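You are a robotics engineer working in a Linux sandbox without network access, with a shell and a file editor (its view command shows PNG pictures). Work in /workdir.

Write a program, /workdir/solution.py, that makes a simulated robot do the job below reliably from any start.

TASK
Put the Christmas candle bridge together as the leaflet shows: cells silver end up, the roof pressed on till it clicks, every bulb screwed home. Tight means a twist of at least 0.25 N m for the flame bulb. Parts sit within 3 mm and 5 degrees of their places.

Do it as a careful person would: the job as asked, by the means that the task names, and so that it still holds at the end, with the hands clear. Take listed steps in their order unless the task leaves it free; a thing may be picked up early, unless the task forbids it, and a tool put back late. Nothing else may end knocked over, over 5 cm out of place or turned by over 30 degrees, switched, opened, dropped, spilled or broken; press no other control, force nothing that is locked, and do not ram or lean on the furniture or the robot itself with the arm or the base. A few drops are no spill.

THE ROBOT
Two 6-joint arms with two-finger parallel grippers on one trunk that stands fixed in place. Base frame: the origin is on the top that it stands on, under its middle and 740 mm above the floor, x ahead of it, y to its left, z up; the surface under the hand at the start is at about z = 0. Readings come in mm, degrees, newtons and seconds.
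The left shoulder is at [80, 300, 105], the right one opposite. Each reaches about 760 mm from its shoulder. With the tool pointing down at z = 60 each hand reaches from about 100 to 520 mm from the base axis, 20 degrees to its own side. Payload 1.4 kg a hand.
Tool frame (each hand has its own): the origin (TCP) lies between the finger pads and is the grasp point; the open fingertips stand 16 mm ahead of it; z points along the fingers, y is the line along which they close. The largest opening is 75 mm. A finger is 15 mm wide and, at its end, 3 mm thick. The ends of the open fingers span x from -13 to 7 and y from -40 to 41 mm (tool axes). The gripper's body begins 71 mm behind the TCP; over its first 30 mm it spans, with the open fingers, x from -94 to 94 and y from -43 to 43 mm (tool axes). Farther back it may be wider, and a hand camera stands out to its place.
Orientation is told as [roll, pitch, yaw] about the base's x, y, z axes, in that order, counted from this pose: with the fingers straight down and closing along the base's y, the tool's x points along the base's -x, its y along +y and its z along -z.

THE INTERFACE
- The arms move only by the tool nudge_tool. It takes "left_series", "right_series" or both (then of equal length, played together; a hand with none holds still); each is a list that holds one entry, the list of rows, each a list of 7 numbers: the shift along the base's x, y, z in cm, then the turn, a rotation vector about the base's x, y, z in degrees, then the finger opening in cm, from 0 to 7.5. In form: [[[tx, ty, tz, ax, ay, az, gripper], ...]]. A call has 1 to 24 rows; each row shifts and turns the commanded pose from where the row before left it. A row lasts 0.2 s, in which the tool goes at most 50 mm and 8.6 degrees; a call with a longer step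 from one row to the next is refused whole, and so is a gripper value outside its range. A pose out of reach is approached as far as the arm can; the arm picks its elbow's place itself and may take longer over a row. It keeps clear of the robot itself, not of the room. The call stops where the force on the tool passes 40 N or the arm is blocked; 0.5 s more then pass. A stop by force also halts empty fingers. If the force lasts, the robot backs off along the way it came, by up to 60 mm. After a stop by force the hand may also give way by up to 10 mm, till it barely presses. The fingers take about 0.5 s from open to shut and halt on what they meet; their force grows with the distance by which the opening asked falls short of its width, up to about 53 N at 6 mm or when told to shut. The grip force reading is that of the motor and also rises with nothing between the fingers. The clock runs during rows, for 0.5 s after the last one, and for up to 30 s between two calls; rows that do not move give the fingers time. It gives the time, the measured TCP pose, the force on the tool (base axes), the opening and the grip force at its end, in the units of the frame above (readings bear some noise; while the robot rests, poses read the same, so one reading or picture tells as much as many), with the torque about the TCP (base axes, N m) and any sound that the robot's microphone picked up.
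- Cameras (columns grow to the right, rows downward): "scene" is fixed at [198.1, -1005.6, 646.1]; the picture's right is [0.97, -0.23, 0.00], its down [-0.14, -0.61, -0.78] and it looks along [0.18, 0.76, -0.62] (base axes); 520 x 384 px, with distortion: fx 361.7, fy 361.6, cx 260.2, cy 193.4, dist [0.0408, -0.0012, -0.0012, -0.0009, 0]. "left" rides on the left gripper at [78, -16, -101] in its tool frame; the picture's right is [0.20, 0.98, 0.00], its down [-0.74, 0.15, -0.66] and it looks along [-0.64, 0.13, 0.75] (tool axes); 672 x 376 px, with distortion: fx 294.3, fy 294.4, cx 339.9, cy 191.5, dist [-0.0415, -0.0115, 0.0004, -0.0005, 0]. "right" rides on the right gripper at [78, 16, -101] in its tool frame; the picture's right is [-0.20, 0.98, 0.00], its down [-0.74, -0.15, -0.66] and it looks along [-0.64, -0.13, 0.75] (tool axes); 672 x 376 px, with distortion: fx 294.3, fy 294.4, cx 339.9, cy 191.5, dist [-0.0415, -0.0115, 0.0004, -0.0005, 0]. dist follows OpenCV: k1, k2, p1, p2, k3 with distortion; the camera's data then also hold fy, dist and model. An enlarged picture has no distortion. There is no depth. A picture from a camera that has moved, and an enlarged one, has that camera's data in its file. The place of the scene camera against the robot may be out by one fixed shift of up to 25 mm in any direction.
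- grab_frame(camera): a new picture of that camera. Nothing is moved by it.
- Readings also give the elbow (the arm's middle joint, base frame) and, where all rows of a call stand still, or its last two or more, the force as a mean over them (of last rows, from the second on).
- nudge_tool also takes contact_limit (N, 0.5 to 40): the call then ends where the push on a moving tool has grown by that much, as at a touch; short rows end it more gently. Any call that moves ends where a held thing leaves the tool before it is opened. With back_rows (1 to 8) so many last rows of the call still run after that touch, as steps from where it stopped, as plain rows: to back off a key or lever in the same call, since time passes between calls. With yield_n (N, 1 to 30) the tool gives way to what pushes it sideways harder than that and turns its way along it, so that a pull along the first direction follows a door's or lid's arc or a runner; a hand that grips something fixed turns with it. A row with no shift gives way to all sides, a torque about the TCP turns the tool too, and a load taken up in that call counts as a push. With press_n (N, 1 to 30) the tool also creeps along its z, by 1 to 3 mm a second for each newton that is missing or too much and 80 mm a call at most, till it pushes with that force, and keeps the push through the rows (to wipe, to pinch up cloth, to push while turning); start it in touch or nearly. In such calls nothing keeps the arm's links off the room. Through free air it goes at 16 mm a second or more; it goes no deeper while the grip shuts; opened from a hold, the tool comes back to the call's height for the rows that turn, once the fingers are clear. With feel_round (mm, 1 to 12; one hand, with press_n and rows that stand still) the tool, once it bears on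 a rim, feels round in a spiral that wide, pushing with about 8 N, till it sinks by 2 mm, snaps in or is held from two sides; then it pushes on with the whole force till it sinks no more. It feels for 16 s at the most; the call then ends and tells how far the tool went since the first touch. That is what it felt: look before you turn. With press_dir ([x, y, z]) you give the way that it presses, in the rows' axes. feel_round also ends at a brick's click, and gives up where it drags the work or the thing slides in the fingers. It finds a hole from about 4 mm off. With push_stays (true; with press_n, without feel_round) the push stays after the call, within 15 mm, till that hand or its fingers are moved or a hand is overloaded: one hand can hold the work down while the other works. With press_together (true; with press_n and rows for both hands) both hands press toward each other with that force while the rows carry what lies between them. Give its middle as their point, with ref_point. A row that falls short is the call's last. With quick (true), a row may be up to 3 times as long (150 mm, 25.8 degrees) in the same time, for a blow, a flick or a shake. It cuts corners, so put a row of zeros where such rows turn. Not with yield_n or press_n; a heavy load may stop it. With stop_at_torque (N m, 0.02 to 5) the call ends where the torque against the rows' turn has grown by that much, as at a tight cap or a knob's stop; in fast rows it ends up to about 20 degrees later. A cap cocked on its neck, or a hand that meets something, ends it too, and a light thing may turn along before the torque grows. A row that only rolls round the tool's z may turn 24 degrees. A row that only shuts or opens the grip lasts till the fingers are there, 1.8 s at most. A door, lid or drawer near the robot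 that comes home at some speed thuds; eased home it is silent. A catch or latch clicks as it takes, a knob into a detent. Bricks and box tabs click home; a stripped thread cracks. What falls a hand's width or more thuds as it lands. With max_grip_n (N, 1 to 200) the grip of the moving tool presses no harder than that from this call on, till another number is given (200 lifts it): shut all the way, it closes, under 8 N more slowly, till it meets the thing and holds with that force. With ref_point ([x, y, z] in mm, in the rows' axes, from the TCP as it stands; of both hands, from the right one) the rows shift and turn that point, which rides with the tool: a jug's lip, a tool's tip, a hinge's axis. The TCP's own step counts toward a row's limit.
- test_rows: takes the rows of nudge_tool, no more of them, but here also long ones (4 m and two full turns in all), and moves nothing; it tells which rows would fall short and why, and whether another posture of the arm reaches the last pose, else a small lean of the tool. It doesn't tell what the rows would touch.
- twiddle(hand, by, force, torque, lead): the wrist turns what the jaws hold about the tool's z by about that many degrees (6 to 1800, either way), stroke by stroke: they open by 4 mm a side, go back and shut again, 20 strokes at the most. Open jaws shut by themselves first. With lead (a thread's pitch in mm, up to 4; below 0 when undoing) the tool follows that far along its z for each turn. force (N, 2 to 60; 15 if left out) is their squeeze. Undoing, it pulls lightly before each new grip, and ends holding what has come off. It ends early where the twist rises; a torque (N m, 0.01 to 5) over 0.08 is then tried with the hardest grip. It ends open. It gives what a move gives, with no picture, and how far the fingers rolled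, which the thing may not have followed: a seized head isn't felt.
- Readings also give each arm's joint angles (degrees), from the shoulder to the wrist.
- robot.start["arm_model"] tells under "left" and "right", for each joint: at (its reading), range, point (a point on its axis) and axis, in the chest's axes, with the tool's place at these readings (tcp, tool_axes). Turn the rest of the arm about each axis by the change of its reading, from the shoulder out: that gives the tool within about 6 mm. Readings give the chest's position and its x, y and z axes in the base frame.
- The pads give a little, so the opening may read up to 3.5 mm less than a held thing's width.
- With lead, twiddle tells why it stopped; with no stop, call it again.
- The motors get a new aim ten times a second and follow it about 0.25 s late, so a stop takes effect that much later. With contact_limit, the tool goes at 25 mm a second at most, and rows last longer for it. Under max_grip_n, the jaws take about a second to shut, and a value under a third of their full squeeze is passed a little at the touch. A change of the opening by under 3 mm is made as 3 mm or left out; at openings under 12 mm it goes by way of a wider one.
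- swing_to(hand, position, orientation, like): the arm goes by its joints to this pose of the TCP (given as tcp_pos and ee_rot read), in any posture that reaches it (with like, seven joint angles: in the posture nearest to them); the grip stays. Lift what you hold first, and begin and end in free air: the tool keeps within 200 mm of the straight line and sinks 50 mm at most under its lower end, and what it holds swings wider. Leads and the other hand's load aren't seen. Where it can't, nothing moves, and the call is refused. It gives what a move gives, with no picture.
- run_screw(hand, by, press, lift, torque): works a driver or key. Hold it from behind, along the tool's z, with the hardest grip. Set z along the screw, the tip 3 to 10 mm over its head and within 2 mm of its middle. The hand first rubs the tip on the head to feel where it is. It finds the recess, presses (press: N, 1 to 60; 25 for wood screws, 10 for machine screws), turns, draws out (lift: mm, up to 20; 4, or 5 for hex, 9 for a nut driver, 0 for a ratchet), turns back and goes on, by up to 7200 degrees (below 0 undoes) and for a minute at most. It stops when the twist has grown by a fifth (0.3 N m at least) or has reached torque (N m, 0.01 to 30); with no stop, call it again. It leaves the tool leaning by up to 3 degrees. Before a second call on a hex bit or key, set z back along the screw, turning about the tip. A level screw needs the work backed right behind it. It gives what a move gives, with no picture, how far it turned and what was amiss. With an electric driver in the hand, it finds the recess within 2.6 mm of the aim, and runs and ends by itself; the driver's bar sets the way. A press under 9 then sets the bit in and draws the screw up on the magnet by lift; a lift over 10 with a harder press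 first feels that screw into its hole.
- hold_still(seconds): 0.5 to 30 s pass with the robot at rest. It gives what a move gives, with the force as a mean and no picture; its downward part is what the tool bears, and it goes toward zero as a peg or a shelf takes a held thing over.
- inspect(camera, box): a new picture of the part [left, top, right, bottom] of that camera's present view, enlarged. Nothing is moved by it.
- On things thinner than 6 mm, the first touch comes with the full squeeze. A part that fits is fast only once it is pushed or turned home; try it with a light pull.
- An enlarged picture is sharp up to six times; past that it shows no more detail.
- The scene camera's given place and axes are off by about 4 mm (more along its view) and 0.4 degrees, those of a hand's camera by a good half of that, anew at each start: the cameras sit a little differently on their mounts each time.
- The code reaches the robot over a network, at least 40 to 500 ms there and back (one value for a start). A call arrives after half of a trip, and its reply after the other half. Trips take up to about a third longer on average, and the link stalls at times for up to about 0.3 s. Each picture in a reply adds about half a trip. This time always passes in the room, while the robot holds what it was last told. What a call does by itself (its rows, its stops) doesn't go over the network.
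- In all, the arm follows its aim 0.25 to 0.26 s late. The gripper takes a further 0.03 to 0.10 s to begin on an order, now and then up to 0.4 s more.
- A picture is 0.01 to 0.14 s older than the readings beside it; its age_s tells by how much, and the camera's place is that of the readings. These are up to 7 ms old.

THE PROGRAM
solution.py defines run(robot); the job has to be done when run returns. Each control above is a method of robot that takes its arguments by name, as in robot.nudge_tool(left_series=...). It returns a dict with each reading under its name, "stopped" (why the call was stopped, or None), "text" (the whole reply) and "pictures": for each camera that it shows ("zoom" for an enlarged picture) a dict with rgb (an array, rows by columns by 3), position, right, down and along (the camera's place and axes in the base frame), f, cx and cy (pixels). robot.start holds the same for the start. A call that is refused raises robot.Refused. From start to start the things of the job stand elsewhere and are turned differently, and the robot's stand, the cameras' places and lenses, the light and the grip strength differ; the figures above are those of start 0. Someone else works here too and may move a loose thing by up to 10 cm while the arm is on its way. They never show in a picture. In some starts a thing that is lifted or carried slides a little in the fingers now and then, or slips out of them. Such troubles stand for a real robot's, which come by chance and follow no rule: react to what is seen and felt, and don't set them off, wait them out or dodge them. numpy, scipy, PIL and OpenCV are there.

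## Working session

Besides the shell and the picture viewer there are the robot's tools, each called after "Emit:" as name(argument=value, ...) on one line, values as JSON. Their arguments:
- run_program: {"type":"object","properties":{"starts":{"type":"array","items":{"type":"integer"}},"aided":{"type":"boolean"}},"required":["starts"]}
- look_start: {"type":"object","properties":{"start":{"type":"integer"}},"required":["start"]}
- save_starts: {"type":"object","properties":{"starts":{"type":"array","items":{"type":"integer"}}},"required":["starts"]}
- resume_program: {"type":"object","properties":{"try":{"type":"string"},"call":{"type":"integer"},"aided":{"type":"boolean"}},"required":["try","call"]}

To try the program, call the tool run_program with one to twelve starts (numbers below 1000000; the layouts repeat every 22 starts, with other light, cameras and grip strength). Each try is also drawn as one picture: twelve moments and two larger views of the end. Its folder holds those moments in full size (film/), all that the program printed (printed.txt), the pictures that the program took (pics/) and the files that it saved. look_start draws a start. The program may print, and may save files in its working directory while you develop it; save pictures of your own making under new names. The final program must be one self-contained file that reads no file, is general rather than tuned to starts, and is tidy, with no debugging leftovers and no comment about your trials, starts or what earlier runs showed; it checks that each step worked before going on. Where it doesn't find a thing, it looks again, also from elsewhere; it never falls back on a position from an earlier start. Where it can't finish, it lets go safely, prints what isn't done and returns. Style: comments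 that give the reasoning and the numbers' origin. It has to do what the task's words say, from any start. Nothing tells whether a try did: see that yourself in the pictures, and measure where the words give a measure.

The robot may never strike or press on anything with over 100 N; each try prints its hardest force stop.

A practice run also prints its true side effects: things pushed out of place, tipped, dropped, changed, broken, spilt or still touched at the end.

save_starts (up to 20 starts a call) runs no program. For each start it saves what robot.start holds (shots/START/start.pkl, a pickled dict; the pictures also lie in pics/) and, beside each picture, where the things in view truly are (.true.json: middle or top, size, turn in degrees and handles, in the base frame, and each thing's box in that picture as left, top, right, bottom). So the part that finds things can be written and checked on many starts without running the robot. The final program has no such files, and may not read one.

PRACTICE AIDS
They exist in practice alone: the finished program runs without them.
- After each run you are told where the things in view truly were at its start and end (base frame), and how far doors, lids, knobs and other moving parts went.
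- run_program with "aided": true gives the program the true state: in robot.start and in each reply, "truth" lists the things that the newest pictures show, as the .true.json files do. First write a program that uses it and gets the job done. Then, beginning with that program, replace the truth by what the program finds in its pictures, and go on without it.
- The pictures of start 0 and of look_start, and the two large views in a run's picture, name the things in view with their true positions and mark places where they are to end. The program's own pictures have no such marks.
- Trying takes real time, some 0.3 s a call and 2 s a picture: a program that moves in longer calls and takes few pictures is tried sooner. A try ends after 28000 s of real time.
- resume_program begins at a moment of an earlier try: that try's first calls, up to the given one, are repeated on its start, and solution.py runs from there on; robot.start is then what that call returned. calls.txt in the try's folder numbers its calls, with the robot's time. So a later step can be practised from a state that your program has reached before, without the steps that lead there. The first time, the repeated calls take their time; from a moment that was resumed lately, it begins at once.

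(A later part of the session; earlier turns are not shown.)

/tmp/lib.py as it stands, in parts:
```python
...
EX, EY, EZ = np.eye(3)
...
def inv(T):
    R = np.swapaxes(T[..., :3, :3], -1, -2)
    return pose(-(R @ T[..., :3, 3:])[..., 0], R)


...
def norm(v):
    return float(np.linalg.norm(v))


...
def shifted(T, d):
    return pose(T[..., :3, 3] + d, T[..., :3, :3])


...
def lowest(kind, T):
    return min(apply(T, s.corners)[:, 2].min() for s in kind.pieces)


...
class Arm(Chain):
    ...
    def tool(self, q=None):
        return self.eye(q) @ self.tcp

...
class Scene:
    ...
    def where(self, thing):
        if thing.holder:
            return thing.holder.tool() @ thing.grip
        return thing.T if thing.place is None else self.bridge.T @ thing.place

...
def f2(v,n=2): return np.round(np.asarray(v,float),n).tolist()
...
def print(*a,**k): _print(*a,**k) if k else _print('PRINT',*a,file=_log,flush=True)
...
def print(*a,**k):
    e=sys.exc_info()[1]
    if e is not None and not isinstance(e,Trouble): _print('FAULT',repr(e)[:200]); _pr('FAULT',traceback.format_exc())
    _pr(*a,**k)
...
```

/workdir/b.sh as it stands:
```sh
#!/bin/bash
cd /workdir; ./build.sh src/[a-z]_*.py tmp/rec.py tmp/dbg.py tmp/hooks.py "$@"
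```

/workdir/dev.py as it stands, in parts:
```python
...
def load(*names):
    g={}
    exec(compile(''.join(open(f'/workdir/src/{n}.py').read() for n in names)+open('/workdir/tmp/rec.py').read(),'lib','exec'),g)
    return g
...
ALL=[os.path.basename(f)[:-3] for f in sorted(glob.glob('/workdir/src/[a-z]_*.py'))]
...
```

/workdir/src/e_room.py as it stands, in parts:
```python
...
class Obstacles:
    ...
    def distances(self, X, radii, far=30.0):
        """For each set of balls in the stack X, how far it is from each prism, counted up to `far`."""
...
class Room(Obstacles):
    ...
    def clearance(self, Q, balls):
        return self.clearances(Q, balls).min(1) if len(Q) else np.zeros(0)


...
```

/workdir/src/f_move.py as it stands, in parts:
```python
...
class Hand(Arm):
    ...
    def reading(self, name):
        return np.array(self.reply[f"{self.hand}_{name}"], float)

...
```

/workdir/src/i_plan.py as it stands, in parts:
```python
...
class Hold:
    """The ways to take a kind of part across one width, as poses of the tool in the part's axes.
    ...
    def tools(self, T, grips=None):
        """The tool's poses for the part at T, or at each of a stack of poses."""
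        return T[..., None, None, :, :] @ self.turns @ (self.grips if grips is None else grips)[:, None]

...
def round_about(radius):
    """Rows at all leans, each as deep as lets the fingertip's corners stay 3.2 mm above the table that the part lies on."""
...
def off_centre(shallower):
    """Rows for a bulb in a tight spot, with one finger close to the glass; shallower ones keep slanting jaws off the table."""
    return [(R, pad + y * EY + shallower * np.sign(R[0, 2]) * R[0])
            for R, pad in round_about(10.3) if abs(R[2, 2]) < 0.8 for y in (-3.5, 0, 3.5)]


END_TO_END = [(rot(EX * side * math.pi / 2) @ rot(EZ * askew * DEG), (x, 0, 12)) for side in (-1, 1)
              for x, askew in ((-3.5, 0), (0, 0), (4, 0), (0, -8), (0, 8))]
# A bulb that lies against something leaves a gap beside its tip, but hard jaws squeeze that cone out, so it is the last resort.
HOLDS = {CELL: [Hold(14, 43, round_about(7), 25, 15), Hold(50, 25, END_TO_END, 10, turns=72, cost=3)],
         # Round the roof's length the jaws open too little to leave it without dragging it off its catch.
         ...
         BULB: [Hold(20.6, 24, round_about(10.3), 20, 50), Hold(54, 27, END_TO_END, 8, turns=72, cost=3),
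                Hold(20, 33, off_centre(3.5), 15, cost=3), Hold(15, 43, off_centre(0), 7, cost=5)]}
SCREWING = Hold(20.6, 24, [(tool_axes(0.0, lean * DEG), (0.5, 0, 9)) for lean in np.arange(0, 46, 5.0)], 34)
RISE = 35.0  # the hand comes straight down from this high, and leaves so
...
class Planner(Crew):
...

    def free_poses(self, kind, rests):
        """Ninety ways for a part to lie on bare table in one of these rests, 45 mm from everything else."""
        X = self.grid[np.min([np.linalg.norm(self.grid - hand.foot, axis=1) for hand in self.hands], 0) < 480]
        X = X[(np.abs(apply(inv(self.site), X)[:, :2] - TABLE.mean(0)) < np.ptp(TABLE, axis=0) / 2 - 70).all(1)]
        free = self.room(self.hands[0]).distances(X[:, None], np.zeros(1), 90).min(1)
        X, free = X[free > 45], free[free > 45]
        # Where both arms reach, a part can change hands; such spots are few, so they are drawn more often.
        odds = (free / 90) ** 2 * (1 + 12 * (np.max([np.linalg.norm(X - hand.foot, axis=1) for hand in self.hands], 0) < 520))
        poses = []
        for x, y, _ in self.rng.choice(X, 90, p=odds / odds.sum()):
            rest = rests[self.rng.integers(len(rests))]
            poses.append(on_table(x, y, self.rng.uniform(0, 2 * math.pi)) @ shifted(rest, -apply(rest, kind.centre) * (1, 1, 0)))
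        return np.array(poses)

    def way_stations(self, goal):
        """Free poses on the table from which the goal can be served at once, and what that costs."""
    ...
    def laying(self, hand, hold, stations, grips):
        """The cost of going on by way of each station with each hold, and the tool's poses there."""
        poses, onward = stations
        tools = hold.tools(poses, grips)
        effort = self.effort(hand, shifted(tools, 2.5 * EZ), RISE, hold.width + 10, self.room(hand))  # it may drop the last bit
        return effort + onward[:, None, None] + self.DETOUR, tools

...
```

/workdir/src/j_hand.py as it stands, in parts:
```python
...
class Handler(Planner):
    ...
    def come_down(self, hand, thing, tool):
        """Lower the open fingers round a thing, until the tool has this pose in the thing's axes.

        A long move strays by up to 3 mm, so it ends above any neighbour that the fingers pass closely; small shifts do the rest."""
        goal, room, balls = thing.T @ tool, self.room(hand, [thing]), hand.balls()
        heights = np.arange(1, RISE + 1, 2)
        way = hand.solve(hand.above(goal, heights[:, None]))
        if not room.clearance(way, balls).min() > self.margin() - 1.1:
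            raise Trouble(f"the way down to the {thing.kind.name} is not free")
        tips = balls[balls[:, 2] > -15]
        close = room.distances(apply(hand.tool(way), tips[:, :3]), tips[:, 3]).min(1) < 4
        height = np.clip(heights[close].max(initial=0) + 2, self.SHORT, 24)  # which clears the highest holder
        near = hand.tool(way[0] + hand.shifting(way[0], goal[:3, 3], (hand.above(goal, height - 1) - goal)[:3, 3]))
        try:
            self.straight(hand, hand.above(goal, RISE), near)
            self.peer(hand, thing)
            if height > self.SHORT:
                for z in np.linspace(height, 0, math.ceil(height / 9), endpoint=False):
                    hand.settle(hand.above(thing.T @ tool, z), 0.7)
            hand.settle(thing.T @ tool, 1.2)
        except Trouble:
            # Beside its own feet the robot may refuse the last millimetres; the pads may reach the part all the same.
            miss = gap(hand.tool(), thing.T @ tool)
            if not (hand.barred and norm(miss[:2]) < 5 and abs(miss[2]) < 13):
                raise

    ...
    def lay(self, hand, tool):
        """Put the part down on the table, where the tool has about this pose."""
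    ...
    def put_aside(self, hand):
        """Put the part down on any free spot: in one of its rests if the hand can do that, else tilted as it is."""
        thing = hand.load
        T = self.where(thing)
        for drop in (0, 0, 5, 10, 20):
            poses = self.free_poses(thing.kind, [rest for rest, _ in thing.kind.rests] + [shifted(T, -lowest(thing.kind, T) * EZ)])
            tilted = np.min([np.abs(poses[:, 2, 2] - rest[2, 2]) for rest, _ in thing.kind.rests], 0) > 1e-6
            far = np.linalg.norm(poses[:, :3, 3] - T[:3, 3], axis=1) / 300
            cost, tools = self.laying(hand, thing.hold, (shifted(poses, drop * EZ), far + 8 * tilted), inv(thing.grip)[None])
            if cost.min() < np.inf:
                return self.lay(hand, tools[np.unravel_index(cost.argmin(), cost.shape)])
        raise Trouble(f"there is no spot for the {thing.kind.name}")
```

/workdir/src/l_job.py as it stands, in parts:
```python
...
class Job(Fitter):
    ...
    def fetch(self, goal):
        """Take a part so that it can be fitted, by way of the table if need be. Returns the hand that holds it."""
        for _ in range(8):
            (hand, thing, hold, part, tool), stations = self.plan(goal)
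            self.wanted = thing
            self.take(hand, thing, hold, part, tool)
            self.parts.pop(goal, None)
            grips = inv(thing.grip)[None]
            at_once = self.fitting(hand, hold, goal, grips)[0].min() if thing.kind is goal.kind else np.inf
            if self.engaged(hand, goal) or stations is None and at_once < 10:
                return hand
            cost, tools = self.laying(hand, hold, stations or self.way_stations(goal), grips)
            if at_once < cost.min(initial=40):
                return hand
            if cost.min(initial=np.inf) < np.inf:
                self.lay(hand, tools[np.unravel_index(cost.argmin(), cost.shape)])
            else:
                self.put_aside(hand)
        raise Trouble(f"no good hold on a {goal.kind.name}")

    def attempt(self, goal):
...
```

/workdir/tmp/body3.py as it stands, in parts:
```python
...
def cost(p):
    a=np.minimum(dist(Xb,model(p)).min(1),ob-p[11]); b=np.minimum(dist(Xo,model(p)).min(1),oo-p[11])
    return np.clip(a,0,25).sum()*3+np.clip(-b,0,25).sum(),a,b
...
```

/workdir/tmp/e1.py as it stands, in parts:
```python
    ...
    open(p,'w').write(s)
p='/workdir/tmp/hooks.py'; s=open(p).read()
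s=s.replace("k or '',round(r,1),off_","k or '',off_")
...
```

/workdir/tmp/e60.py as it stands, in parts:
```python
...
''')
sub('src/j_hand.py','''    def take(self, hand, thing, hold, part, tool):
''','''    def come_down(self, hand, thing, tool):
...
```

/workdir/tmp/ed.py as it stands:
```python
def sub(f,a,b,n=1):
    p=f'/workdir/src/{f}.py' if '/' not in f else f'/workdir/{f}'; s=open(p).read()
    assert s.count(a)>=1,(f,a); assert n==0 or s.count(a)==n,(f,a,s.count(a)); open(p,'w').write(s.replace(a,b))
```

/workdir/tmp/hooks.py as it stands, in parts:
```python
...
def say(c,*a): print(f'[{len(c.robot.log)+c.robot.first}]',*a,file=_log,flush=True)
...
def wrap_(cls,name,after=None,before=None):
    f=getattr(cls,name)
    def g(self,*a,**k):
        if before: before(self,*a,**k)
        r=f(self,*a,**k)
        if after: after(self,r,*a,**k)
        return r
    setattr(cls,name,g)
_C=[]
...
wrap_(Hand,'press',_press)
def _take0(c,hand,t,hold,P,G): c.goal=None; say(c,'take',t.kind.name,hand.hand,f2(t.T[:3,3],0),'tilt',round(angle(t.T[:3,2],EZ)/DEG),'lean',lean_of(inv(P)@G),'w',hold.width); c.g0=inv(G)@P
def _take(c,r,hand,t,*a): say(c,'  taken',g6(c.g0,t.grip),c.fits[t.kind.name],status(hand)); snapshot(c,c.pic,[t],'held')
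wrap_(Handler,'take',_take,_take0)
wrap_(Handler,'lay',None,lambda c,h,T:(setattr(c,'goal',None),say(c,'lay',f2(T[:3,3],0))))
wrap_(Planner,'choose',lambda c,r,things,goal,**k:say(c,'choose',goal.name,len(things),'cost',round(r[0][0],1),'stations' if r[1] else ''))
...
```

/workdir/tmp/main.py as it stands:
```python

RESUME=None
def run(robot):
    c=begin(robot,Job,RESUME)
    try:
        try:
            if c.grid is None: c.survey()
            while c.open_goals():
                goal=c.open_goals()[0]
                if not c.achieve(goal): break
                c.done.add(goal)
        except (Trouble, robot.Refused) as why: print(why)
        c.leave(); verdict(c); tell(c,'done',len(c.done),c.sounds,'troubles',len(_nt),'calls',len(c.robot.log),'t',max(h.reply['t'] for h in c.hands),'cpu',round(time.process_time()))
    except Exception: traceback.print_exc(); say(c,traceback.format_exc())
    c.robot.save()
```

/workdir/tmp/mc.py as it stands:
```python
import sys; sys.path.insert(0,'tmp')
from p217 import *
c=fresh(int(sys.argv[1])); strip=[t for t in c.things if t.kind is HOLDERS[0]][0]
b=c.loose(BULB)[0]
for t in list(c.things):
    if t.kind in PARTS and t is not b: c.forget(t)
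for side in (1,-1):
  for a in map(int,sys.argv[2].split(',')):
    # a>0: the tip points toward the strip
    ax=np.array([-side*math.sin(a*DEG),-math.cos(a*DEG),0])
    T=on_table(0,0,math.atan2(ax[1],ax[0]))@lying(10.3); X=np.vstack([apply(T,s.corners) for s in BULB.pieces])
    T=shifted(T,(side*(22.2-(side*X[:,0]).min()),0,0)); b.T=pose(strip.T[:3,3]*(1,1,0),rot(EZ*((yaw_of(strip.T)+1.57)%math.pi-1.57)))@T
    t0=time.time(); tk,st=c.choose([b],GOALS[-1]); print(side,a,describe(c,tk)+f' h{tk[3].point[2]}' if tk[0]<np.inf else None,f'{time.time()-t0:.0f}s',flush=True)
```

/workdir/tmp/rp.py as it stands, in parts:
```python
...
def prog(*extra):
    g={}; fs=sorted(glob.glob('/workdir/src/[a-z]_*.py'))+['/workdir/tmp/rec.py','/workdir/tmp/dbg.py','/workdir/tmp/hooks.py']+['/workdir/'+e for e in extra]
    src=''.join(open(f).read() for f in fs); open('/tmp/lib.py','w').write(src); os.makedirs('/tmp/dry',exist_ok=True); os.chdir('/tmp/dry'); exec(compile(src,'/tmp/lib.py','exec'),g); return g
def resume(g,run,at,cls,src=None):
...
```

```bash
cd /workdir && cat > tmp/e61.py <<'EOF'
from ed import sub
sub('src/i_plan.py','''END_TO_END = [''','''# On a bulb's thread the fingers' straight edge faces the glass, and the hand does not lean over it.
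BY_THE_THREAD = [(R, pad + y * EY) for R, pad in round_about(10.3) if R[2, 0] > 0.7 and R[2, 2] > -0.01 for y in (-3, 0, 3)]
END_TO_END = [''')
sub('src/i_plan.py','''# A bulb that lies against something leaves a gap beside its tip, but hard jaws squeeze that cone out, so it is the last resort.
''','''# A bulb that lies against something leaves a gap beside its thread or its tip; hard jaws squeeze that cone out, so it comes last.
''')
sub('src/i_plan.py','''                Hold(20, 33, off_centre(3.5), 15, cost=3), Hold(15, 43, off_centre(0), 7, cost=5)]}
''','''                Hold(20.6, 18, off_centre(0), 20, cost=1), Hold(20, 33, off_centre(3.5), 15, cost=3),
                Hold(8.5, 1, BY_THE_THREAD, 15, cost=3), Hold(15, 43, off_centre(0), 7, cost=5)]}
''')
sub('src/i_plan.py','''    def free_poses(self, kind, rests):
        """Ninety ways for a part to lie on bare table in one of these rests, 45 mm from everything else."""
''','''    def free_poses(self, kind, rests, near=None):
        """Ninety ways for a part to lie on bare table in one of these rests, 45 mm from everything else; mostly `near` a point."""
''')
sub('src/i_plan.py','''        # Where both arms reach, a part can change hands; such spots are few, so they are drawn more often.
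        odds = (free / 90) ** 2 * (1 + 12 * (np.max([np.linalg.norm(X - hand.foot, axis=1) for hand in self.hands], 0) < 520))
''','''        if near is None:  # where both arms reach, a part can change hands; such spots are few, so they are drawn more often
            odds = 1 + 12 * (np.max([np.linalg.norm(X - hand.foot, axis=1) for hand in self.hands], 0) < 520)
        else:
            odds = np.exp(-np.linalg.norm(X - near, axis=1) / 110)
        odds = odds * (free / 90) ** 2
''')
sub('src/j_hand.py','''        """Put the part down on any free spot: in one of its rests if the hand can do that, else tilted as it is."""
        thing = hand.load
        T = self.where(thing)
        for drop in (0, 0, 5, 10, 20):
            poses = self.free_poses(thing.kind, [rest for rest, _ in thing.kind.rests] + [shifted(T, -lowest(thing.kind, T) * EZ)])
            tilted = np.min([np.abs(poses[:, 2, 2] - rest[2, 2]) for rest, _ in thing.kind.rests], 0) > 1e-6
            far = np.linalg.norm(poses[:, :3, 3] - T[:3, 3], axis=1) / 300
''','''        """Put the part down on a free spot nearby: in one of its rests if the hand can do that, else tilted as it is."""
        thing = hand.load
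        T, rests = self.where(thing), [rest for rest, _ in thing.kind.rests]
        for drop, near in ((0, T[:3, 3]), (0, T[:3, 3]), (0, None), (5, None), (10, None), (20, None)):
            poses = self.free_poses(thing.kind, rests + [shifted(T, -lowest(thing.kind, T) * EZ)], near)
            tilted = np.min([np.abs(poses[:, 2, 2] - rest[2, 2]) for rest in rests], 0) > 1e-6
            far = np.linalg.norm(poses[:, :3, 3] - T[:3, 3], axis=1) / 150
''')
sub('src/l_job.py','''            cost, tools = self.laying(hand, hold, stations or self.way_stations(goal), grips)
            if at_once < cost.min(initial=40):
                return hand
            if cost.min(initial=np.inf) < np.inf:
                self.lay(hand, tools[np.unravel_index(cost.argmin(), cost.shape)])
            else:
''','''            cost, tools = self.laying(hand, hold, stations or self.way_stations(goal), grips)
            if at_once < cost.min(initial=40):
                return hand
            # The farther a part is carried the likelier it is lost, so one that is held gently goes no farther than it must.
            cost += np.linalg.norm(tools[..., :3, 3] - hand.tool()[:3, 3], axis=-1) / 300
            if cost.min(initial=np.inf) < np.inf and hold.force >= 10:
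                self.lay(hand, tools[np.unravel_index(cost.argmin(), cost.shape)])
            else:
''')
EOF
PYTHONPATH=tmp python3 tmp/e61.py && time ./py tmp/mc.py 19 -35,-25,-15,-8,0,8,12,16,20,25,33,40; ./py - <<'EOF'
from dev import *
g=load(*ALL); H=g['HOLDS'][g['BULB']]
for h in H: print(h.width,len(h.grips))
G=H[4].grips; print([round(np.degrees(np.arctan2(-np.linalg.inv(x)[2,0],-np.linalg.inv(x)[2,2]))) for x in G[::3]], G[::3,:3,3].round(1))
EOF
```

```text
1 -35 cost 6.9 right w20 lean 90 slant 0.00 down -1.00 skew 0 clear [5.  6.6] h33.0 3s
1 -25 cost 8.5 right w15 lean 85 slant 0.00 down -1.00 skew 0 clear [3.  6.2] h43.0 2s
1 -15 cost 8.8 right w54 lean 90 slant -0.00 down -1.00 skew 0 clear [1.6 6.2] h27.0 2s
1 -8 cost 7.2 right w54 lean 90 slant -0.00 down -1.00 skew 0 clear [4.4 6.2] h27.0 2s
1 0 cost 6.2 right w54 lean -175 slant -0.00 down -1.00 skew 0 clear [6.2 7.5] h27.0 2s
1 8 cost 7.6 right w54 lean -90 slant -0.00 down -1.00 skew 0 clear [3.5 6.2] h27.0 2s
1 12 cost 7.3 right w8.5 lean -110 slant 0.00 down -0.94 skew 0 clear [2.7 4. ] h1.0 2s
1 16 cost 6.6 right w8.5 lean -105 slant 0.00 down -0.97 skew 0 clear [2.8 5.8] h1.0 2s
1 20 cost 6.2 right w8.5 lean -100 slant 0.00 down -0.98 skew 0 clear [2.9 7.6] h1.0 2s
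1 25 cost 6.1 right w8.5 lean -95 slant 0.00 down -1.00 skew 0 clear [ 3. 11.] h1.0 2s
1 33 cost 5.4 right w20.6 lean -95 slant 0.00 down -1.00 skew 0 clear [3.  3.8] h18.0 2s
1 40 cost 4.2 right w20.6 lean -95 slant 0.00 down -1.00 skew 0 clear [3. 8.] h18.0 2s
-1 -35 cost 6.8 right w20 lean 80 slant -0.00 down -0.98 skew 0 clear [5.1 6.4] h33.0 3s
-1 -25 cost 8.3 right w15 lean 75 slant -0.00 down -0.97 skew 0 clear [2.8 6.9] h43.0 3s
-1 -15 cost 10.1 right w15 lean 55 slant -0.00 down -0.82 skew 0 clear [2.2 2.7] h43.0 2s
-1 -8 cost 9.3 right w54 lean 161 slant -0.00 down -0.77 skew 0 clear [1.1 1.1] h27.0 2s
-1 0 cost 7.1 right w54 lean 179 slant -0.00 down -0.77 skew 0 clear [1.1 4.9] h27.0 2s
-1 8 cost 8.2 right w8.5 lean -115 slant 0.00 down -0.91 skew 0 clear [2.5 2.5] h1.0 2s
-1 12 cost 7.3 right w8.5 lean -110 slant 0.00 down -0.94 skew 0 clear [2.7 4. ] h1.0 2s
-1 16 cost 6.5 right w8.5 lean -120 slant 0.00 down -0.87 skew 0 clear [2.4 6.1] h1.0 2s
-1 20 cost 6.2 right w8.5 lean -110 slant 0.00 down -0.94 skew 0 clear [2.7 8.1] h1.0 2s
-1 25 cost 6.1 right w8.5 lean -110 slant 0.00 down -0.94 skew 0 clear [ 2.7 11.7] h1.0 2s
-1 33 cost 5.6 right w20.6 lean 135 slant -0.00 down -0.71 skew 0 clear [3.4 3.5] h18.0 2s
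-1 40 cost 4.3 right w20.6 lean 130 slant -0.00 down -0.77 skew 0 clear [3.5 7.1] h18.0 2s
20.6 57
54 10
20.6 126
20 126
8.5 30
15 126
[135, 130, 125, 120, 115, 110, 105, 100, 95, 90] [[ 8.1  3.  -7.8]
 [ 8.7  3.  -6.9]
 [ 9.2  3.  -6. ]
 [ 9.5  3.  -5.1]
 [ 9.7  3.  -4.1]
 [ 9.8  3.  -3.1]
 [ 9.8  3.  -2.1]
 [ 9.6  3.  -1.2]
 [ 9.3  3.  -0.3]
 [ 8.9  3.   0.5]]
real	0m47.531s
user	0m45.554s
sys	0m1.001s
```

```bash
cd /workdir && cat > tmp/e62.py <<'EOF'
from ed import sub
sub('src/i_plan.py','''# A bulb that lies against something leaves a gap beside its thread or its tip; hard jaws squeeze that cone out, so it comes last.
''','''# A bulb that lies against something leaves a gap beside its thread or its tip; hard jaws squeeze that cone out, so it comes last.
BY_THE_TIP = Hold(15, 43, off_centre(0), 7, cost=5)
''')
sub('src/i_plan.py','''Hold(8.5, 1, BY_THE_THREAD, 15, cost=3), Hold(15, 43, off_centre(0), 7, cost=5)]}''','''Hold(8.5, 1, BESIDE_THE_GLASS, 15, cost=3), BY_THE_TIP]}''')
sub('src/i_plan.py','''BY_THE_THREAD = [''','''BESIDE_THE_GLASS = [''')
sub('src/l_job.py','''so one that is held gently goes no farther than it must.''','''so a bulb that is held by its tip is only put aside.''')
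sub('src/l_job.py','''hold.force >= 10''','''hold is not BY_THE_TIP''')
sub('src/j_hand.py','''        A long move strays by up to 3 mm, so it ends above any neighbour that the fingers pass closely; small shifts do the rest."""
        goal, room, balls = thing.T @ tool, self.room(hand, [thing]), hand.balls()
        heights = np.arange(1, RISE + 1, 2)
''','''        A long move strays by up to 3 mm, so it ends above whatever the fingers pass closely; small shifts do the rest."""
        goal, balls, heights = thing.T @ tool, hand.balls(), np.arange(1, RISE + 1, 2)
''')
sub('src/j_hand.py','''        if not room.clearance(way, balls)''','''        if not self.room(hand, [thing]).clearance(way, balls)''')
sub('src/j_hand.py','''        close = room.distances(''','''        close = self.room(hand).distances(''')
sub('tmp/hooks.py',''''w',hold.width); c.g0''',''''w',hold.width,'h',hold.point[2]); c.g0''')
sub('tmp/hooks.py','''wrap_(Handler,'lay',None''','''wrap_(Hand,'settle',lambda h,r,goal,w:say(_C[0],'  settled',w,f2(goal[:3,3]-h.tool()[:3,3],1),'z',round(goal[2,3]),'Fz',h.reading('ft_force')[2]) if w<1 or _C[0].__dict__.pop('fine',0) else None,lambda h,goal,w:w<1 and setattr(_C[0],'fine',1))
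wrap_(Handler,'lay',None''')
EOF
PYTHONPATH=tmp python3 tmp/e62.py; cat tmp/all.sh; time ./py tmp/dry3.py 19 2>&1 | tail -3; grep -E "take|TROUBLE|FAULT|settled" /tmp/dry/dev.txt | tail -40
```

```text
(./py tmp/t2.py 014_start1 014_start4 014_start10 014_start20 015_start0 015_start2 015_start3 > tmp/o1.txt &  ./py tmp/t2.py 015_start5 015_start7 015_start8 015_start9 015_start11 015_start12 > tmp/o2.txt; wait); cat tmp/o1.txt tmp/o2.txt | tr -d "'" | sed 's/ extra.*//' | cut -c1-250
done 18 ['snap', 'snap', 'snap', 'snap', 'snap', 'snap', 'snap', 'snap', 'snap', 'snap', 'snap', 'snap', 'snap', 'snap', 'snap', 'snap', 'snap'] troubles 0 calls 399 t 1 cpu 47
[58]   taken [-0.7, 0.0, 0.1, -0.0, -0.4, -0.1]  F[-0.9, -0.3, -0.3] M[0.0, 0.0, 0.0] gap 41.8 gf 0.1  
[67] take dish left [546.0, 239.0, -0.0] tilt 0 lean 30 w 41.8 h 9.0
[73]   taken [-0.3, -0.0, 0.2, -0.1, -0.2, -0.3]  F[-0.9, -0.3, -0.3] M[0.0, 0.0, 0.0] gap 41.8 gf 0.1  
[80] take dish left [263.0, 268.0, -0.0] tilt 0 lean 25 w 41.8 h 9.0
[85]   taken [-0.5, 0.0, 0.1, -0.1, -0.3, -0.3]  F[-0.9, -0.3, -0.3] M[0.0, 0.0, 0.0] gap 41.8 gf 0.1  
[94] take dish left [309.0, 464.0, -3.0] tilt 2 lean 25 w 41.8 h 9.0
[100]   taken [-0.3, 0.0, 0.1, -0.1, -0.2, -0.2]  F[-0.9, -0.3, -0.3] M[0.0, 0.0, 0.0] gap 41.8 gf 0.1  
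[109] take sleeve left [241.0, -55.0, 0.0] tilt 0 lean 40 w 21.6 h 45.0
[114]   taken [-0.7, -0.0, 0.5, 0.1, -0.3, 0.1]  F[-0.9, -0.3, -0.3] M[0.0, 0.0, 0.0] gap 21.6 gf 0.1  
[121] take sleeve left [342.0, 311.0, 0.0] tilt 0 lean 35 w 21.6 h 45.0
[126]   taken [-0.1, -0.0, 0.1, 0.3, -0.1, 0.4]  F[-0.9, -0.3, -0.3] M[0.0, 0.0, 0.0] gap 21.6 gf 0.1  
[134] take sleeve left [439.0, 519.0, -0.0] tilt 0 lean 35 w 21.6 h 45.0
[139]   taken [0.1, 0.0, -0.0, -0.2, 0.2, -0.3]  F[-0.9, -0.3, -0.3] M[0.0, 0.0, 0.0] gap 21.6 gf 0.1  
[149] take sleeve left [475.0, 175.0, 0.0] tilt 0 lean 35 w 21.6 h 45.0
[154]   taken [-1.1, -0.0, 0.8, 0.2, -0.3, 0.3]  F[-0.9, -0.3, -0.3] M[0.0, 0.0, 0.0] gap 21.6 gf 0.1  
[161] take sleeve left [296.0, 263.0, 11.0] tilt 90 lean -55 w 21.6 h 45.0
[166]   taken [-0.2, -0.0, -0.0, -0.1, -0.1, 0.0]  F[-0.9, -0.3, -0.3] M[0.0, 0.0, 0.0] gap 21.6 gf 0.1  
[171] take sleeve left [224.0, 134.0, 4.0] tilt 0 lean 35 w 21.6 h 45.0
[176]   taken [-1.1, 0.0, 0.7, -0.1, -0.4, -0.1]  F[-0.9, -0.3, -0.3] M[0.0, 0.0, 0.0] gap 21.6 gf 0.1  
[183] take bulb right [412.0, -386.0, 7.0] tilt 1 lean 45 w 20.6 h 24.0
[189]   taken [-0.3, -0.0, 0.2, 0.0, -0.4, 0.0]  F[-0.7, -0.5, 0.0] M[0.0, 0.0, 0.0] gap 20.6 gf 0.0  
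[217] take bulb right [456.0, -112.0, 11.0] tilt 90 lean 100 w 20.6 h 24.0
[222]   taken [0.2, -0.0, -0.1, -0.3, 0.1, 0.0]  F[-0.7, -0.5, 0.0] M[0.0, 0.0, 0.0] gap 20.6 gf 0.0  
[227] take bulb left [187.0, 49.0, 15.0] tilt 90 lean 55 w 20.6 h 24.0
[234]   taken [0.3, 0.0, -0.0, -0.3, 0.3, -0.2]  F[-0.9, -0.3, -0.3] M[0.0, 0.0, 0.0] gap 20.6 gf 0.1  
[263] take bulb right [435.0, -400.0, 10.0] tilt 90 lean 95 w 20.6 h 24.0
[269]   taken [-0.0, 0.0, -0.1, -0.4, 0.1, 0.0]  F[-0.7, -0.5, 0.0] M[0.0, 0.0, 0.0] gap 20.6 gf 0.0  
[274] take bulb right [328.0, -504.0, 14.0] tilt 90 lean 55 w 20.6 h 24.0
[279]   taken [0.5, 0.0, -0.0, 0.2, 0.5, 0.1]  F[-0.7, -0.5, 0.0] M[0.0, 0.0, 0.0] gap 20.6 gf 0.0  
[307] take bulb right [377.0, -484.0, 10.0] tilt 90 lean 95 w 20.6 h 24.0
[312]   taken [0.7, 0.0, -0.2, -0.3, 0.1, 0.0]  F[-0.7, -0.5, 0.0] M[0.0, 0.0, 0.0] gap 20.6 gf 0.0  
[317] take bulb right [75.0, -104.0, 16.0] tilt 90 lean 55 w 20.6 h 24.0
[322]   taken [0.6, 0.0, -0.1, 0.2, 0.7, 0.1]  F[-0.7, -0.5, 0.0] M[0.0, 0.0, 0.0] gap 20.6 gf 0.0  
[350] take bulb right [471.0, -325.0, 10.0] tilt 90 lean -95 w 20.6 h 18.0
[355]   settled 0.7 [0.0, 0.0, 0.0] z 33 Fz 0.0
[356]   settled 0.7 [-0.0, -0.0, 0.0] z 26 Fz 0.0
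[357]   settled 1.2 [-0.0, -0.0, 0.0] z 20 Fz 0.0
[359]   taken [0.1, -3.3, 0.1, -0.0, 0.5, -0.6]  F[-0.7, -0.5, 0.0] M[0.0, 0.0, 0.0] gap 20.6 gf 0.0  
[365] take bulb right [165.0, -71.0, 14.0] tilt 90 lean 65 w 20.6 h 24.0
[371]   taken [0.6, 0.0, -0.1, 0.3, 0.6, 0.2]  F[-0.7, -0.5, 0.0] M[0.0, 0.0, 0.0] gap 20.6 gf 0.0  
real	0m47.820s
user	0m45.105s
sys	0m1.554s
```

```bash
cd /workdir && sed -i "s#open('/tmp/lib.py','w').write(src); os.makedirs('/tmp/dry',exist_ok=True); os.chdir('/tmp/dry'); exec(compile(src,'/tmp/lib.py','exec'),g)#d=os.environ.get('DRY','/tmp/dry'); os.makedirs(d,exist_ok=True); os.chdir(d); open(d+'/lib.py','w').write(src); exec(compile(src,d+'/lib.py','exec'),g)#" tmp/rp.py && cat > tmp/alldry.sh <<'EOF'
cd /workdir
one(){ DRY=/tmp/dry$1 ./py tmp/dry3.py $1 > /tmp/dry_$1.out 2>&1; }
export -f one
printf '%s\n' "$@" | xargs -P 2 -I{} bash -c 'one {}'
for k in "$@"; do echo "$k: $(grep -o 'done [0-9]*' /tmp/dry_$k.out) $(grep -o 'troubles.*' /tmp/dry_$k.out) takes $(grep -c '] take ' /tmp/dry$k/dev.txt) fine $(grep -c 'settled 1.2' /tmp/dry$k/dev.txt) odd: $(grep '] take ' /tmp/dry$k/dev.txt | grep -vE 'w (20.6 h 24|14 |42.4|41.8|21.6 h 45)' | sed -E 's/.*take ([a-z]*).* w /\1:/; s/ h /@/' | tr '\n' ' ') $(grep TROUBLE /tmp/dry$k/dev.txt | cut -c1-70 | head -3| tr '\n' ' ')"; done
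EOF
time timeout 570 bash tmp/alldry.sh 20 0 1 2 3 4 5 6 7 8 9 10 11 12 13 14
```

```text
20: done 18 troubles 5 calls 442 t 1 cpu 53 takes 24 fine 1 odd: bulb:20@33.0 bulb:20@33.0 bulb:54@27.0  [329] TROUBLE no bulb can be reached ['achieve', 'attempt', 'fetch', ' [333] TROUBLE no bulb can be reached ['achieve', 'attempt', 'fetch', ' [380] TROUBLE no bulb can be reached ['achieve', 'attempt', 'fetch', ' 
0: done 18 troubles 0 calls 384 t 1 cpu 34 takes 21 fine 1 odd: bulb:8.5@1.0  
1: done 18 troubles 0 calls 415 t 1 cpu 50 takes 24 fine 1 odd: bulb:54@27.0 bulb:20.6@18.0  
2: done 18 troubles 0 calls 417 t 1 cpu 55 takes 23 fine 2 odd: bulb:20.6@18.0 bulb:20.6@18.0 bulb:54@27.0  
3: done 18 troubles 0 calls 399 t 1 cpu 37 takes 22 fine 1 odd: bulb:20.6@18.0  
4: done 18 troubles 0 calls 404 t 1 cpu 58 takes 24 fine 0 odd: bulb:54@27.0 bulb:54@27.0  
5: done 18 troubles 0 calls 394 t 1 cpu 51 takes 23 fine 0 odd:  
6: done 18 troubles 0 calls 415 t 1 cpu 57 takes 22 fine 2 odd: bulb:20@33.0  
7: done 18 troubles 0 calls 407 t 1 cpu 52 takes 24 fine 0 odd: bulb:54@27.0  
8: done 18 troubles 0 calls 404 t 1 cpu 44 takes 23 fine 0 odd:  
9: done 18 troubles 0 calls 417 t 1 cpu 68 takes 25 fine 0 odd:  
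10: done 18 troubles 0 calls 414 t 1 cpu 52 takes 23 fine 0 odd:  
11: done 18 troubles 0 calls 441 t 1 cpu 82 takes 26 fine 1 odd: bulb:15@43.0  
12: done 18 troubles 0 calls 414 t 1 cpu 70 takes 24 fine 0 odd:  
13: done 18 troubles 0 calls 430 t 1 cpu 59 takes 25 fine 0 odd: bulb:54@27.0 bulb:54@27.0  
14: done 18 troubles 0 calls 406 t 1 cpu 45 takes 22 fine 1 odd: bulb:20@33.0  
real	7m25.021s
user	14m1.835s
sys	0m27.944s
```

```bash
cd /workdir && ./b.sh tmp/main.py && cat tmp/dv.sh
```

```text
#!/bin/bash
# dv.sh RUN from to : dev.txt between call numbers, without noise
awk -v a=${2:-0} -v b=${3:-99999} '{n=substr($1,2,length($1)-2)+0; if(n>=a&&n<=b) print}' /workdir/runs/$1/dev.txt | sed "s/{'stops so far[^}]*}//; s/, /,/g" | grep -v "!! .*gf [0-9.]*  *$" | grep -v checkpoint | cut -c1-${W:-170}
```

Emit:
run_program(starts=[217,218,220,222], aided=true)

```text
start 217: the program ran to its end; ended at 2342 s after 1283 calls; force stops 0; side effects: none; picture: runs/046_start217/film.png
truly, at the start (base frame, mm): drip dish middle [546.0, 241.0, 6.0], turned 90.0 degrees; candle sleeve middle [475.0, 176.0, 31.0], turned -51.0 degrees; drip dish middle [263.0, 270.0, 6.0], turned 79.0 degrees; candle sleeve middle [439.0, 520.0, 31.0], turned 89.0 degrees; drip dish middle [309.0, 465.0, 6.0], turned 66.0 degrees; candle sleeve middle [342.0, 312.0, 31.0], turned 72.0 degrees; drip dish middle [273.0, 362.0, 6.0], turned 27.0 degrees; candle sleeve middle [328.0, 263.0, 10.0], turned 90.0 degrees; drip dish middle [529.0, 21.0, 6.0], turned -60.0 degrees; candle sleeve middle [242.0, -54.0, 31.0], turned 108.0 degrees; green cell middle [200.0, -53.0, 25.0], turned -48.0 degrees; green cell middle [518.0, -252.0, 25.0], turned -94.0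 degrees; flame bulb middle [464.0, -395.0, 10.0], turned 10.0 degrees; flame bulb middle [483.0, -106.0, 10.0], turned 11.0 degrees; flame bulb middle [413.0, -386.0, 36.0], turned 136.0 degrees; flame bulb middle [395.0, -507.0, 10.0], turned -54.0 degrees
truly, at the end (base frame, mm): drip dish middle [413.0, 144.0, 46.0], turned -20.0 degrees; candle sleeve middle [413.0, -143.0, 74.0], turned -50.0 degrees; drip dish middle [414.0, 2.0, 94.0], turned 78.0 degrees; candle sleeve middle [414.0, -71.0, 98.0], turned 44.0 degrees; drip dish middle [413.0, -71.0, 70.0], turned -33.0 degrees; candle sleeve middle [413.0, 73.0, 98.0], turned -157.0 degrees; drip dish middle [414.0, 72.0, 70.0], turned -121.0 degrees; candle sleeve middle [414.0, 1.0, 122.0], turned -108.0 degrees; drip dish middle [413.0, -142.0, 46.0], turned -50.0 degrees; candle sleeve middle [413.0, 145.0, 74.0], turned -141.0 degrees; flame bulb middle [414.0, 145.0, 124.0], turned 65.0 degrees; flame bulb middle [413.0, -71.0, 148.0], turned -88.0 degrees; flame bulb middle [413.0, -143.0, 124.0], turned 97.0 degrees; flame bulb middle [413.0, 1.0, 172.0], turned 7.0 degrees; flame bulb middle [414.0, 73.0, 148.0], turned 18.0 degrees; cottage roof middle [343.0, 1.0, 67.0], turned 90.0 degrees
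VERDICT ['green cell []']
done 18 ['snap'] troubles 1 calls 1283 t 2339.4 cpu 117

start 218: the program ran to its end; ended at 2165 s after 1402 calls; force stops 0; side effects: none; picture: runs/046_start218/film.png
truly, at the start (base frame, mm): drip dish middle [135.0, 219.0, 6.0], turned 105.0 degrees; candle sleeve middle [13.0, -134.0, 31.0], turned -47.0 degrees; drip dish middle [208.0, -275.0, 6.0], turned -172.0 degrees; drip dish middle [138.0, -125.0, 6.0], turned -125.0 degrees; candle sleeve middle [15.0, 105.0, 31.0], turned 41.0 degrees; drip dish middle [311.0, 178.0, 6.0], turned -83.0 degrees; candle sleeve middle [107.0, -42.0, 31.0], turned 69.0 degrees; drip dish middle [320.0, -300.0, 6.0], turned 130.0 degrees; candle sleeve middle [105.0, -189.0, 31.0], turned 59.0 degrees; green cell middle [163.0, -347.0, 25.0], turned 126.0 degrees; green cell middle [386.0, -492.0, 25.0], turned 109.0 degrees; flame bulb middle [700.0, -601.0, 10.0], turned -162.0 degrees; flame bulb middle [538.0, -408.0, 10.0], turned 147.0 degrees; flame bulb middle [355.0, -339.0, 10.0], turned -61.0 degrees; flame bulb middle [725.0, -402.0, 10.0], turned 152.0 degrees; flame bulb middle [638.0, -363.0, 10.0], turned 134.0 degrees
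truly, at the end (base frame, mm): drip dish middle [434.0, -204.0, 94.0], turned -49.0 degrees; candle sleeve middle [535.0, -305.0, 74.0], turned 144.0 degrees; drip dish middle [333.0, -102.0, 46.0], turned -146.0 degrees; candle sleeve middle [383.0, -152.0, 98.0], turned -24.0 degrees; drip dish middle [535.0, -306.0, 46.0], turned 47.0 degrees; candle sleeve middle [485.0, -255.0, 98.0], turned -129.0 degrees; drip dish middle [485.0, -255.0, 70.0], turned -145.0 degrees; candle sleeve middle [333.0, -102.0, 74.0], turned 3.0 degrees; drip dish middle [384.0, -153.0, 70.0], turned 100.0 degrees; candle sleeve middle [434.0, -203.0, 122.0], turned 108.0 degrees; flame bulb middle [383.0, -153.0, 148.0], turned -116.0 degrees; flame bulb middle [332.0, -102.0, 124.0], turned -17.0 degrees; flame bulb middle [536.0, -306.0, 124.0], turned -9.0 degrees; flame bulb middle [485.0, -255.0, 148.0], turned 5.0 degrees; flame bulb middle [434.0, -204.0, 172.0], turned -7.0 degrees; cottage roof middle [384.0, -253.0, 67.0], turned -45.0 degrees
VERDICT ['green cell []']
done 18 ['snap'] troubles 8 calls 1402 t 2163.4 cpu 125

start 220: the program ran to its end; ended at 1900 s after 1231 calls; force stops 0; side effects: none; picture: runs/046_start220/film.png
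truly, at the start (base frame, mm): drip dish middle [259.0, 197.0, 6.0], turned 6.0 degrees; candle sleeve middle [231.0, 22.0, 31.0], turned -140.0 degrees; drip dish middle [602.0, 72.0, 6.0], turned -150.0 degrees; candle sleeve middle [349.0, 116.0, 31.0], turned 28.0 degrees; drip dish middle [277.0, 119.0, 6.0], turned -6.0 degrees; candle sleeve middle [289.0, 69.0, 31.0], turned 10.0 degrees; drip dish middle [178.0, -178.0, 6.0], turned 67.0 degrees; candle sleeve middle [210.0, 101.0, 31.0], turned 149.0 degrees; drip dish middle [484.0, -174.0, 6.0], turned -148.0 degrees; candle sleeve middle [218.0, -77.0, 31.0], turned -45.0 degrees; green cell middle [472.0, -322.0, 25.0], turned 45.0 degrees; flame bulb middle [349.0, -586.0, 10.0], turned 82.0 degrees; flame bulb middle [312.0, -457.0, 10.0], turned -82.0 degrees; flame bulb middle [220.0, -535.0, 10.0], turned -28.0 degrees; flame bulb middle [326.0, -652.0, 10.0], turned -134.0 degrees; cottage roof middle [472.0, -581.0, 21.0], turned -39.0 degrees
truly, at the end (base frame, mm): drip dish middle [412.0, -280.0, 70.0], turned -15.0 degrees; candle sleeve middle [414.0, -63.0, 74.0], turned 66.0 degrees; drip dish middle [413.0, -207.0, 94.0], turned -150.0 degrees; candle sleeve middle [414.0, -135.0, 98.0], turned -24.0 degrees; drip dish middle [414.0, -64.0, 46.0], turned -48.0 degrees; candle sleeve middle [411.0, -351.0, 74.0], turned -173.0 degrees; drip dish middle [411.0, -351.0, 46.0], turned -104.0 degrees; candle sleeve middle [412.0, -279.0, 98.0], turned 69.0 degrees; drip dish middle [414.0, -135.0, 70.0], turned -108.0 degrees; candle sleeve middle [413.0, -208.0, 122.0], turned -63.0 degrees; flame bulb middle [413.0, -207.0, 172.0], turned 27.0 degrees; flame bulb middle [411.0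, -351.0, 124.0], turned 33.0 degrees; flame bulb middle [413.0, -135.0, 148.0], turned 36.0 degrees; flame bulb middle [414.0, -63.0, 124.0], turned -44.0 degrees; flame bulb middle [412.0, -279.0, 148.0], turned -24.0 degrees; cottage roof middle [343.0, -207.0, 67.0], turned 90.0 degrees
VERDICT ['green cell []']
done 18 ['snap'] troubles 2 calls 1231 t 1898.4 cpu 90

start 222: the program ran to its end; ended at 2473 s after 1591 calls; force stops 0; side effects: none; picture: runs/046_start222/film.png
truly, at the start (base frame, mm): drip dish middle [287.0, 371.0, 6.0], turned -163.0 degrees; candle sleeve middle [328.0, 340.0, 10.0], turned 55.0 degrees; drip dish middle [453.0, 471.0, 6.0], turned -10.0 degrees; candle sleeve middle [278.0, 430.0, 31.0], turned -17.0 degrees; drip dish middle [270.0, 239.0, 6.0], turned 39.0 degrees; candle sleeve middle [449.0, 378.0, 31.0], turned 68.0 degrees; drip dish middle [232.0, -13.0, 6.0], turned 107.0 degrees; candle sleeve middle [174.0, 466.0, 31.0], turned -6.0 degrees; drip dish middle [119.0, -74.0, 6.0], turned 53.0 degrees; candle sleeve middle [192.0, 313.0, 31.0], turned -11.0 degrees; green cell middle [285.0, 51.0, 25.0], turned 78.0 degrees; green cell middle [329.0, -492.0, 25.0], turned -5.0 degrees; flame bulb middle [269.0, -270.0, 10.0], turned -149.0 degrees; flame bulb middle [349.0, -396.0, 10.0], turned -1.0 degrees; flame bulb middle [411.0, -519.0, 10.0], turned -66.0 degrees; flame bulb middle [229.0, -248.0, 10.0], turned 7.0 degrees
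truly, at the end (base frame, mm): drip dish middle [415.0, 73.0, 70.0], turned 169.0 degrees; candle sleeve middle [415.0, 1.0, 122.0], turned 141.0 degrees; drip dish middle [415.0, 1.0, 94.0], turned -121.0 degrees; candle sleeve middle [415.0, -142.0, 74.0], turned -45.0 degrees; drip dish middle [416.0, -71.0, 70.0], turned 56.0 degrees; candle sleeve middle [414.0, 145.0, 74.0], turned 71.0 degrees; drip dish middle [414.0, 145.0, 46.0], turned 125.0 degrees; candle sleeve middle [414.0, -71.0, 98.0], turned -153.0 degrees; drip dish middle [416.0, -143.0, 46.0], turned 124.0 degrees; candle sleeve middle [414.0, 73.0, 98.0], turned -77.0 degrees; flame bulb middle [415.0, 1.0, 172.0], turned -120.0 degrees; flame bulb middle [414.0, 73.0, 148.0], turned -63.0 degrees; flame bulb middle [414.0, 145.0, 124.0], turned -17.0 degrees; flame bulb middle [415.0, -71.0, 148.0], turned 134.0 degrees; flame bulb middle [415.0, -143.0, 124.0], turned 23.0 degrees; cottage roof middle [345.0, 1.0, 67.0], turned 91.0 degrees
VERDICT ['green cell []']
done 18 ['snap'] troubles 3 calls 1591 t 2470.3 cpu 140
```

```bash
cd /workdir; for s in 217 218 220 222; do echo "== $s"; grep -B3 -A3 -E "settled 0.7" runs/046_start$s/dev.txt | grep -E "take|settled|TROUBLE" | sed 's/F\[.*gap/gap/; s/, /,/g' | cut -c1-110; echo; grep TROUBLE runs/046_start$s/dev.txt | cut -c1-150; done; cat tmp/tight.py
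```

```text
== 217
[987] take bulb right [472.0,-326.0,10.0] tilt 88 lean -90 w 20.6 h 18.0
[993]   settled 0.7 [0.1,-0.1,0.2] z 33 Fz -0.6
[996]   settled 0.7 [-0.7,0.2,-0.2] z 26 Fz 1.3
[998]   settled 1.2 [0.0,0.2,1.1] z 20 Fz -0.3
[1001]   taken [1.4,-3.6,-1.9,0.1,-3.0,0.3] 108/114 gap 19.8 gf 16.1  

[1151] TROUBLE the bulb is not where it was ['attempt', 'fetch', 'take']
== 218
[1283] take bulb right [655.0,-373.0,11.0] tilt 90 lean -53 w 54 h 27.0
[1289]   settled 0.7 [0.1,-0.2,0.5] z 32 Fz -1.4
[1292]   settled 1.2 [-1.2,-1.2,-0.2] z 23 Fz 2.3
[1295]   taken [1.6,-0.5,0.5,0.5,0.7,-0.9] 113/150 gap 54.0 gf 7.3  

[119] TROUBLE the roof is not where it was ['attempt', 'fetch', 'take']
[492] TROUBLE the dish does not go in ['achieve', 'attempt', 'thread']
[829] TROUBLE the bridge is not where it was ['screw', 'gauge', 'examine', 'view']
[1134] TROUBLE no bulb can be reached ['achieve', 'attempt', 'fetch', 'plan']
[1143] TROUBLE no bulb can be reached ['achieve', 'attempt', 'fetch', 'plan']
[1268] TROUBLE no bulb can be reached ['achieve', 'attempt', 'fetch', 'plan']
[1274] TROUBLE no bulb can be reached ['achieve', 'attempt', 'fetch', 'plan']
[1280] TROUBLE no bulb can be reached ['achieve', 'attempt', 'fetch', 'plan']
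== 220
[1084] take bulb right [344.0,-616.0,11.0] tilt 90 lean -90 w 8.5 h 1.0
[1091]   settled 0.7 [-0.2,0.0,0.4] z 37 Fz 0.7
[1093]   settled 0.7 [-0.7,0.4,-0.0] z 28 Fz -1.3
[1094]   settled 1.2 [-0.5,0.1,0.1] z 20 Fz -1.5
[1097]   taken [0.2,-3.1,-0.6,0.1,-1.5,1.4] 126/127 gap 7.5 gf 35.5  

[948] TROUBLE the bulb has shifted in the fingers ['attempt', 'thread', 'sight']
[962] TROUBLE the bulb is not where it was ['attempt', 'fetch', 'take']
== 222
[1174] take bulb right [198.0,-244.0,10.0] tilt 90 lean 80 w 20.6 h 18.0
[1180]   settled 0.7 [0.3,0.4,0.5] z 33 Fz -0.1
[1181]   settled 0.7 [0.3,-0.8,-0.4] z 27 Fz 0.0
[1182]   settled 1.2 [-0.4,-0.5,0.6] z 20 Fz -0.7
[1185]   taken [0.8,-3.5,0.5,0.1,-1.8,-0.2] 86/92 gap 20.0 gf 18.0  
[1302] take bulb right [348.0,-360.0,10.0] tilt 90 lean 18 w 54 h 27.0
[1308]   settled 0.7 [-0.1,-0.3,0.6] z 28 Fz -0.4
[1310]   settled 0.7 [0.7,-0.8,0.5] z 23 Fz 0.3
[1313]   settled 1.2 [0.2,0.1,-0.7] z 17 Fz 0.6
[1316]   taken [-0.3,0.2,0.6,-0.1,0.3,0.3] 141/143 gap 54.0 gf 7.6  

[355] TROUBLE the dish does not go in ['achieve', 'attempt', 'thread']
[1147] TROUBLE the bulb is not where it was ['attempt', 'fetch', 'take']
[1327] TROUBLE the bulb is not where it was ['attempt', 'fetch', 'take']
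import re,sys,glob,ast
import numpy as np
rows=[]
for f in sorted(sum((glob.glob(f'runs/{p}*/dev.txt') for p in sys.argv[1:]),[])):
    cur={}
    for l in open(f):
        m=re.search(r'== (bulb \d)',l)
        if m: name=m.group(1); cur.setdefault(name,dict(t=0,M=[],h=[],g=[]))
        if not cur: continue
        m=re.search(r'twist (-?\d+) F(\[.*?\]) M(\[.*?\]) gap (\S+) gf (\S+)',l)
        if m: cur[name]['t']-=int(m.group(1)); cur[name]['M'].append(ast.literal_eval(m.group(3))[2]); cur[name]['g'].append(float(m.group(5)))
        m=re.search(r'examine bulb \d \S+ \S+ (\[.*?\])',l)
        if m: cur[name]['h'].append(ast.literal_eval(m.group(1))[2])
    print(f[5:-8],' | '.join(f"{d['t']} {d['M'][-2]:.2f},{d['M'][-1]:.2f} {d['h'][-1]}" for d in cur.values() if len(d['M'])>1 and d['h']))
```

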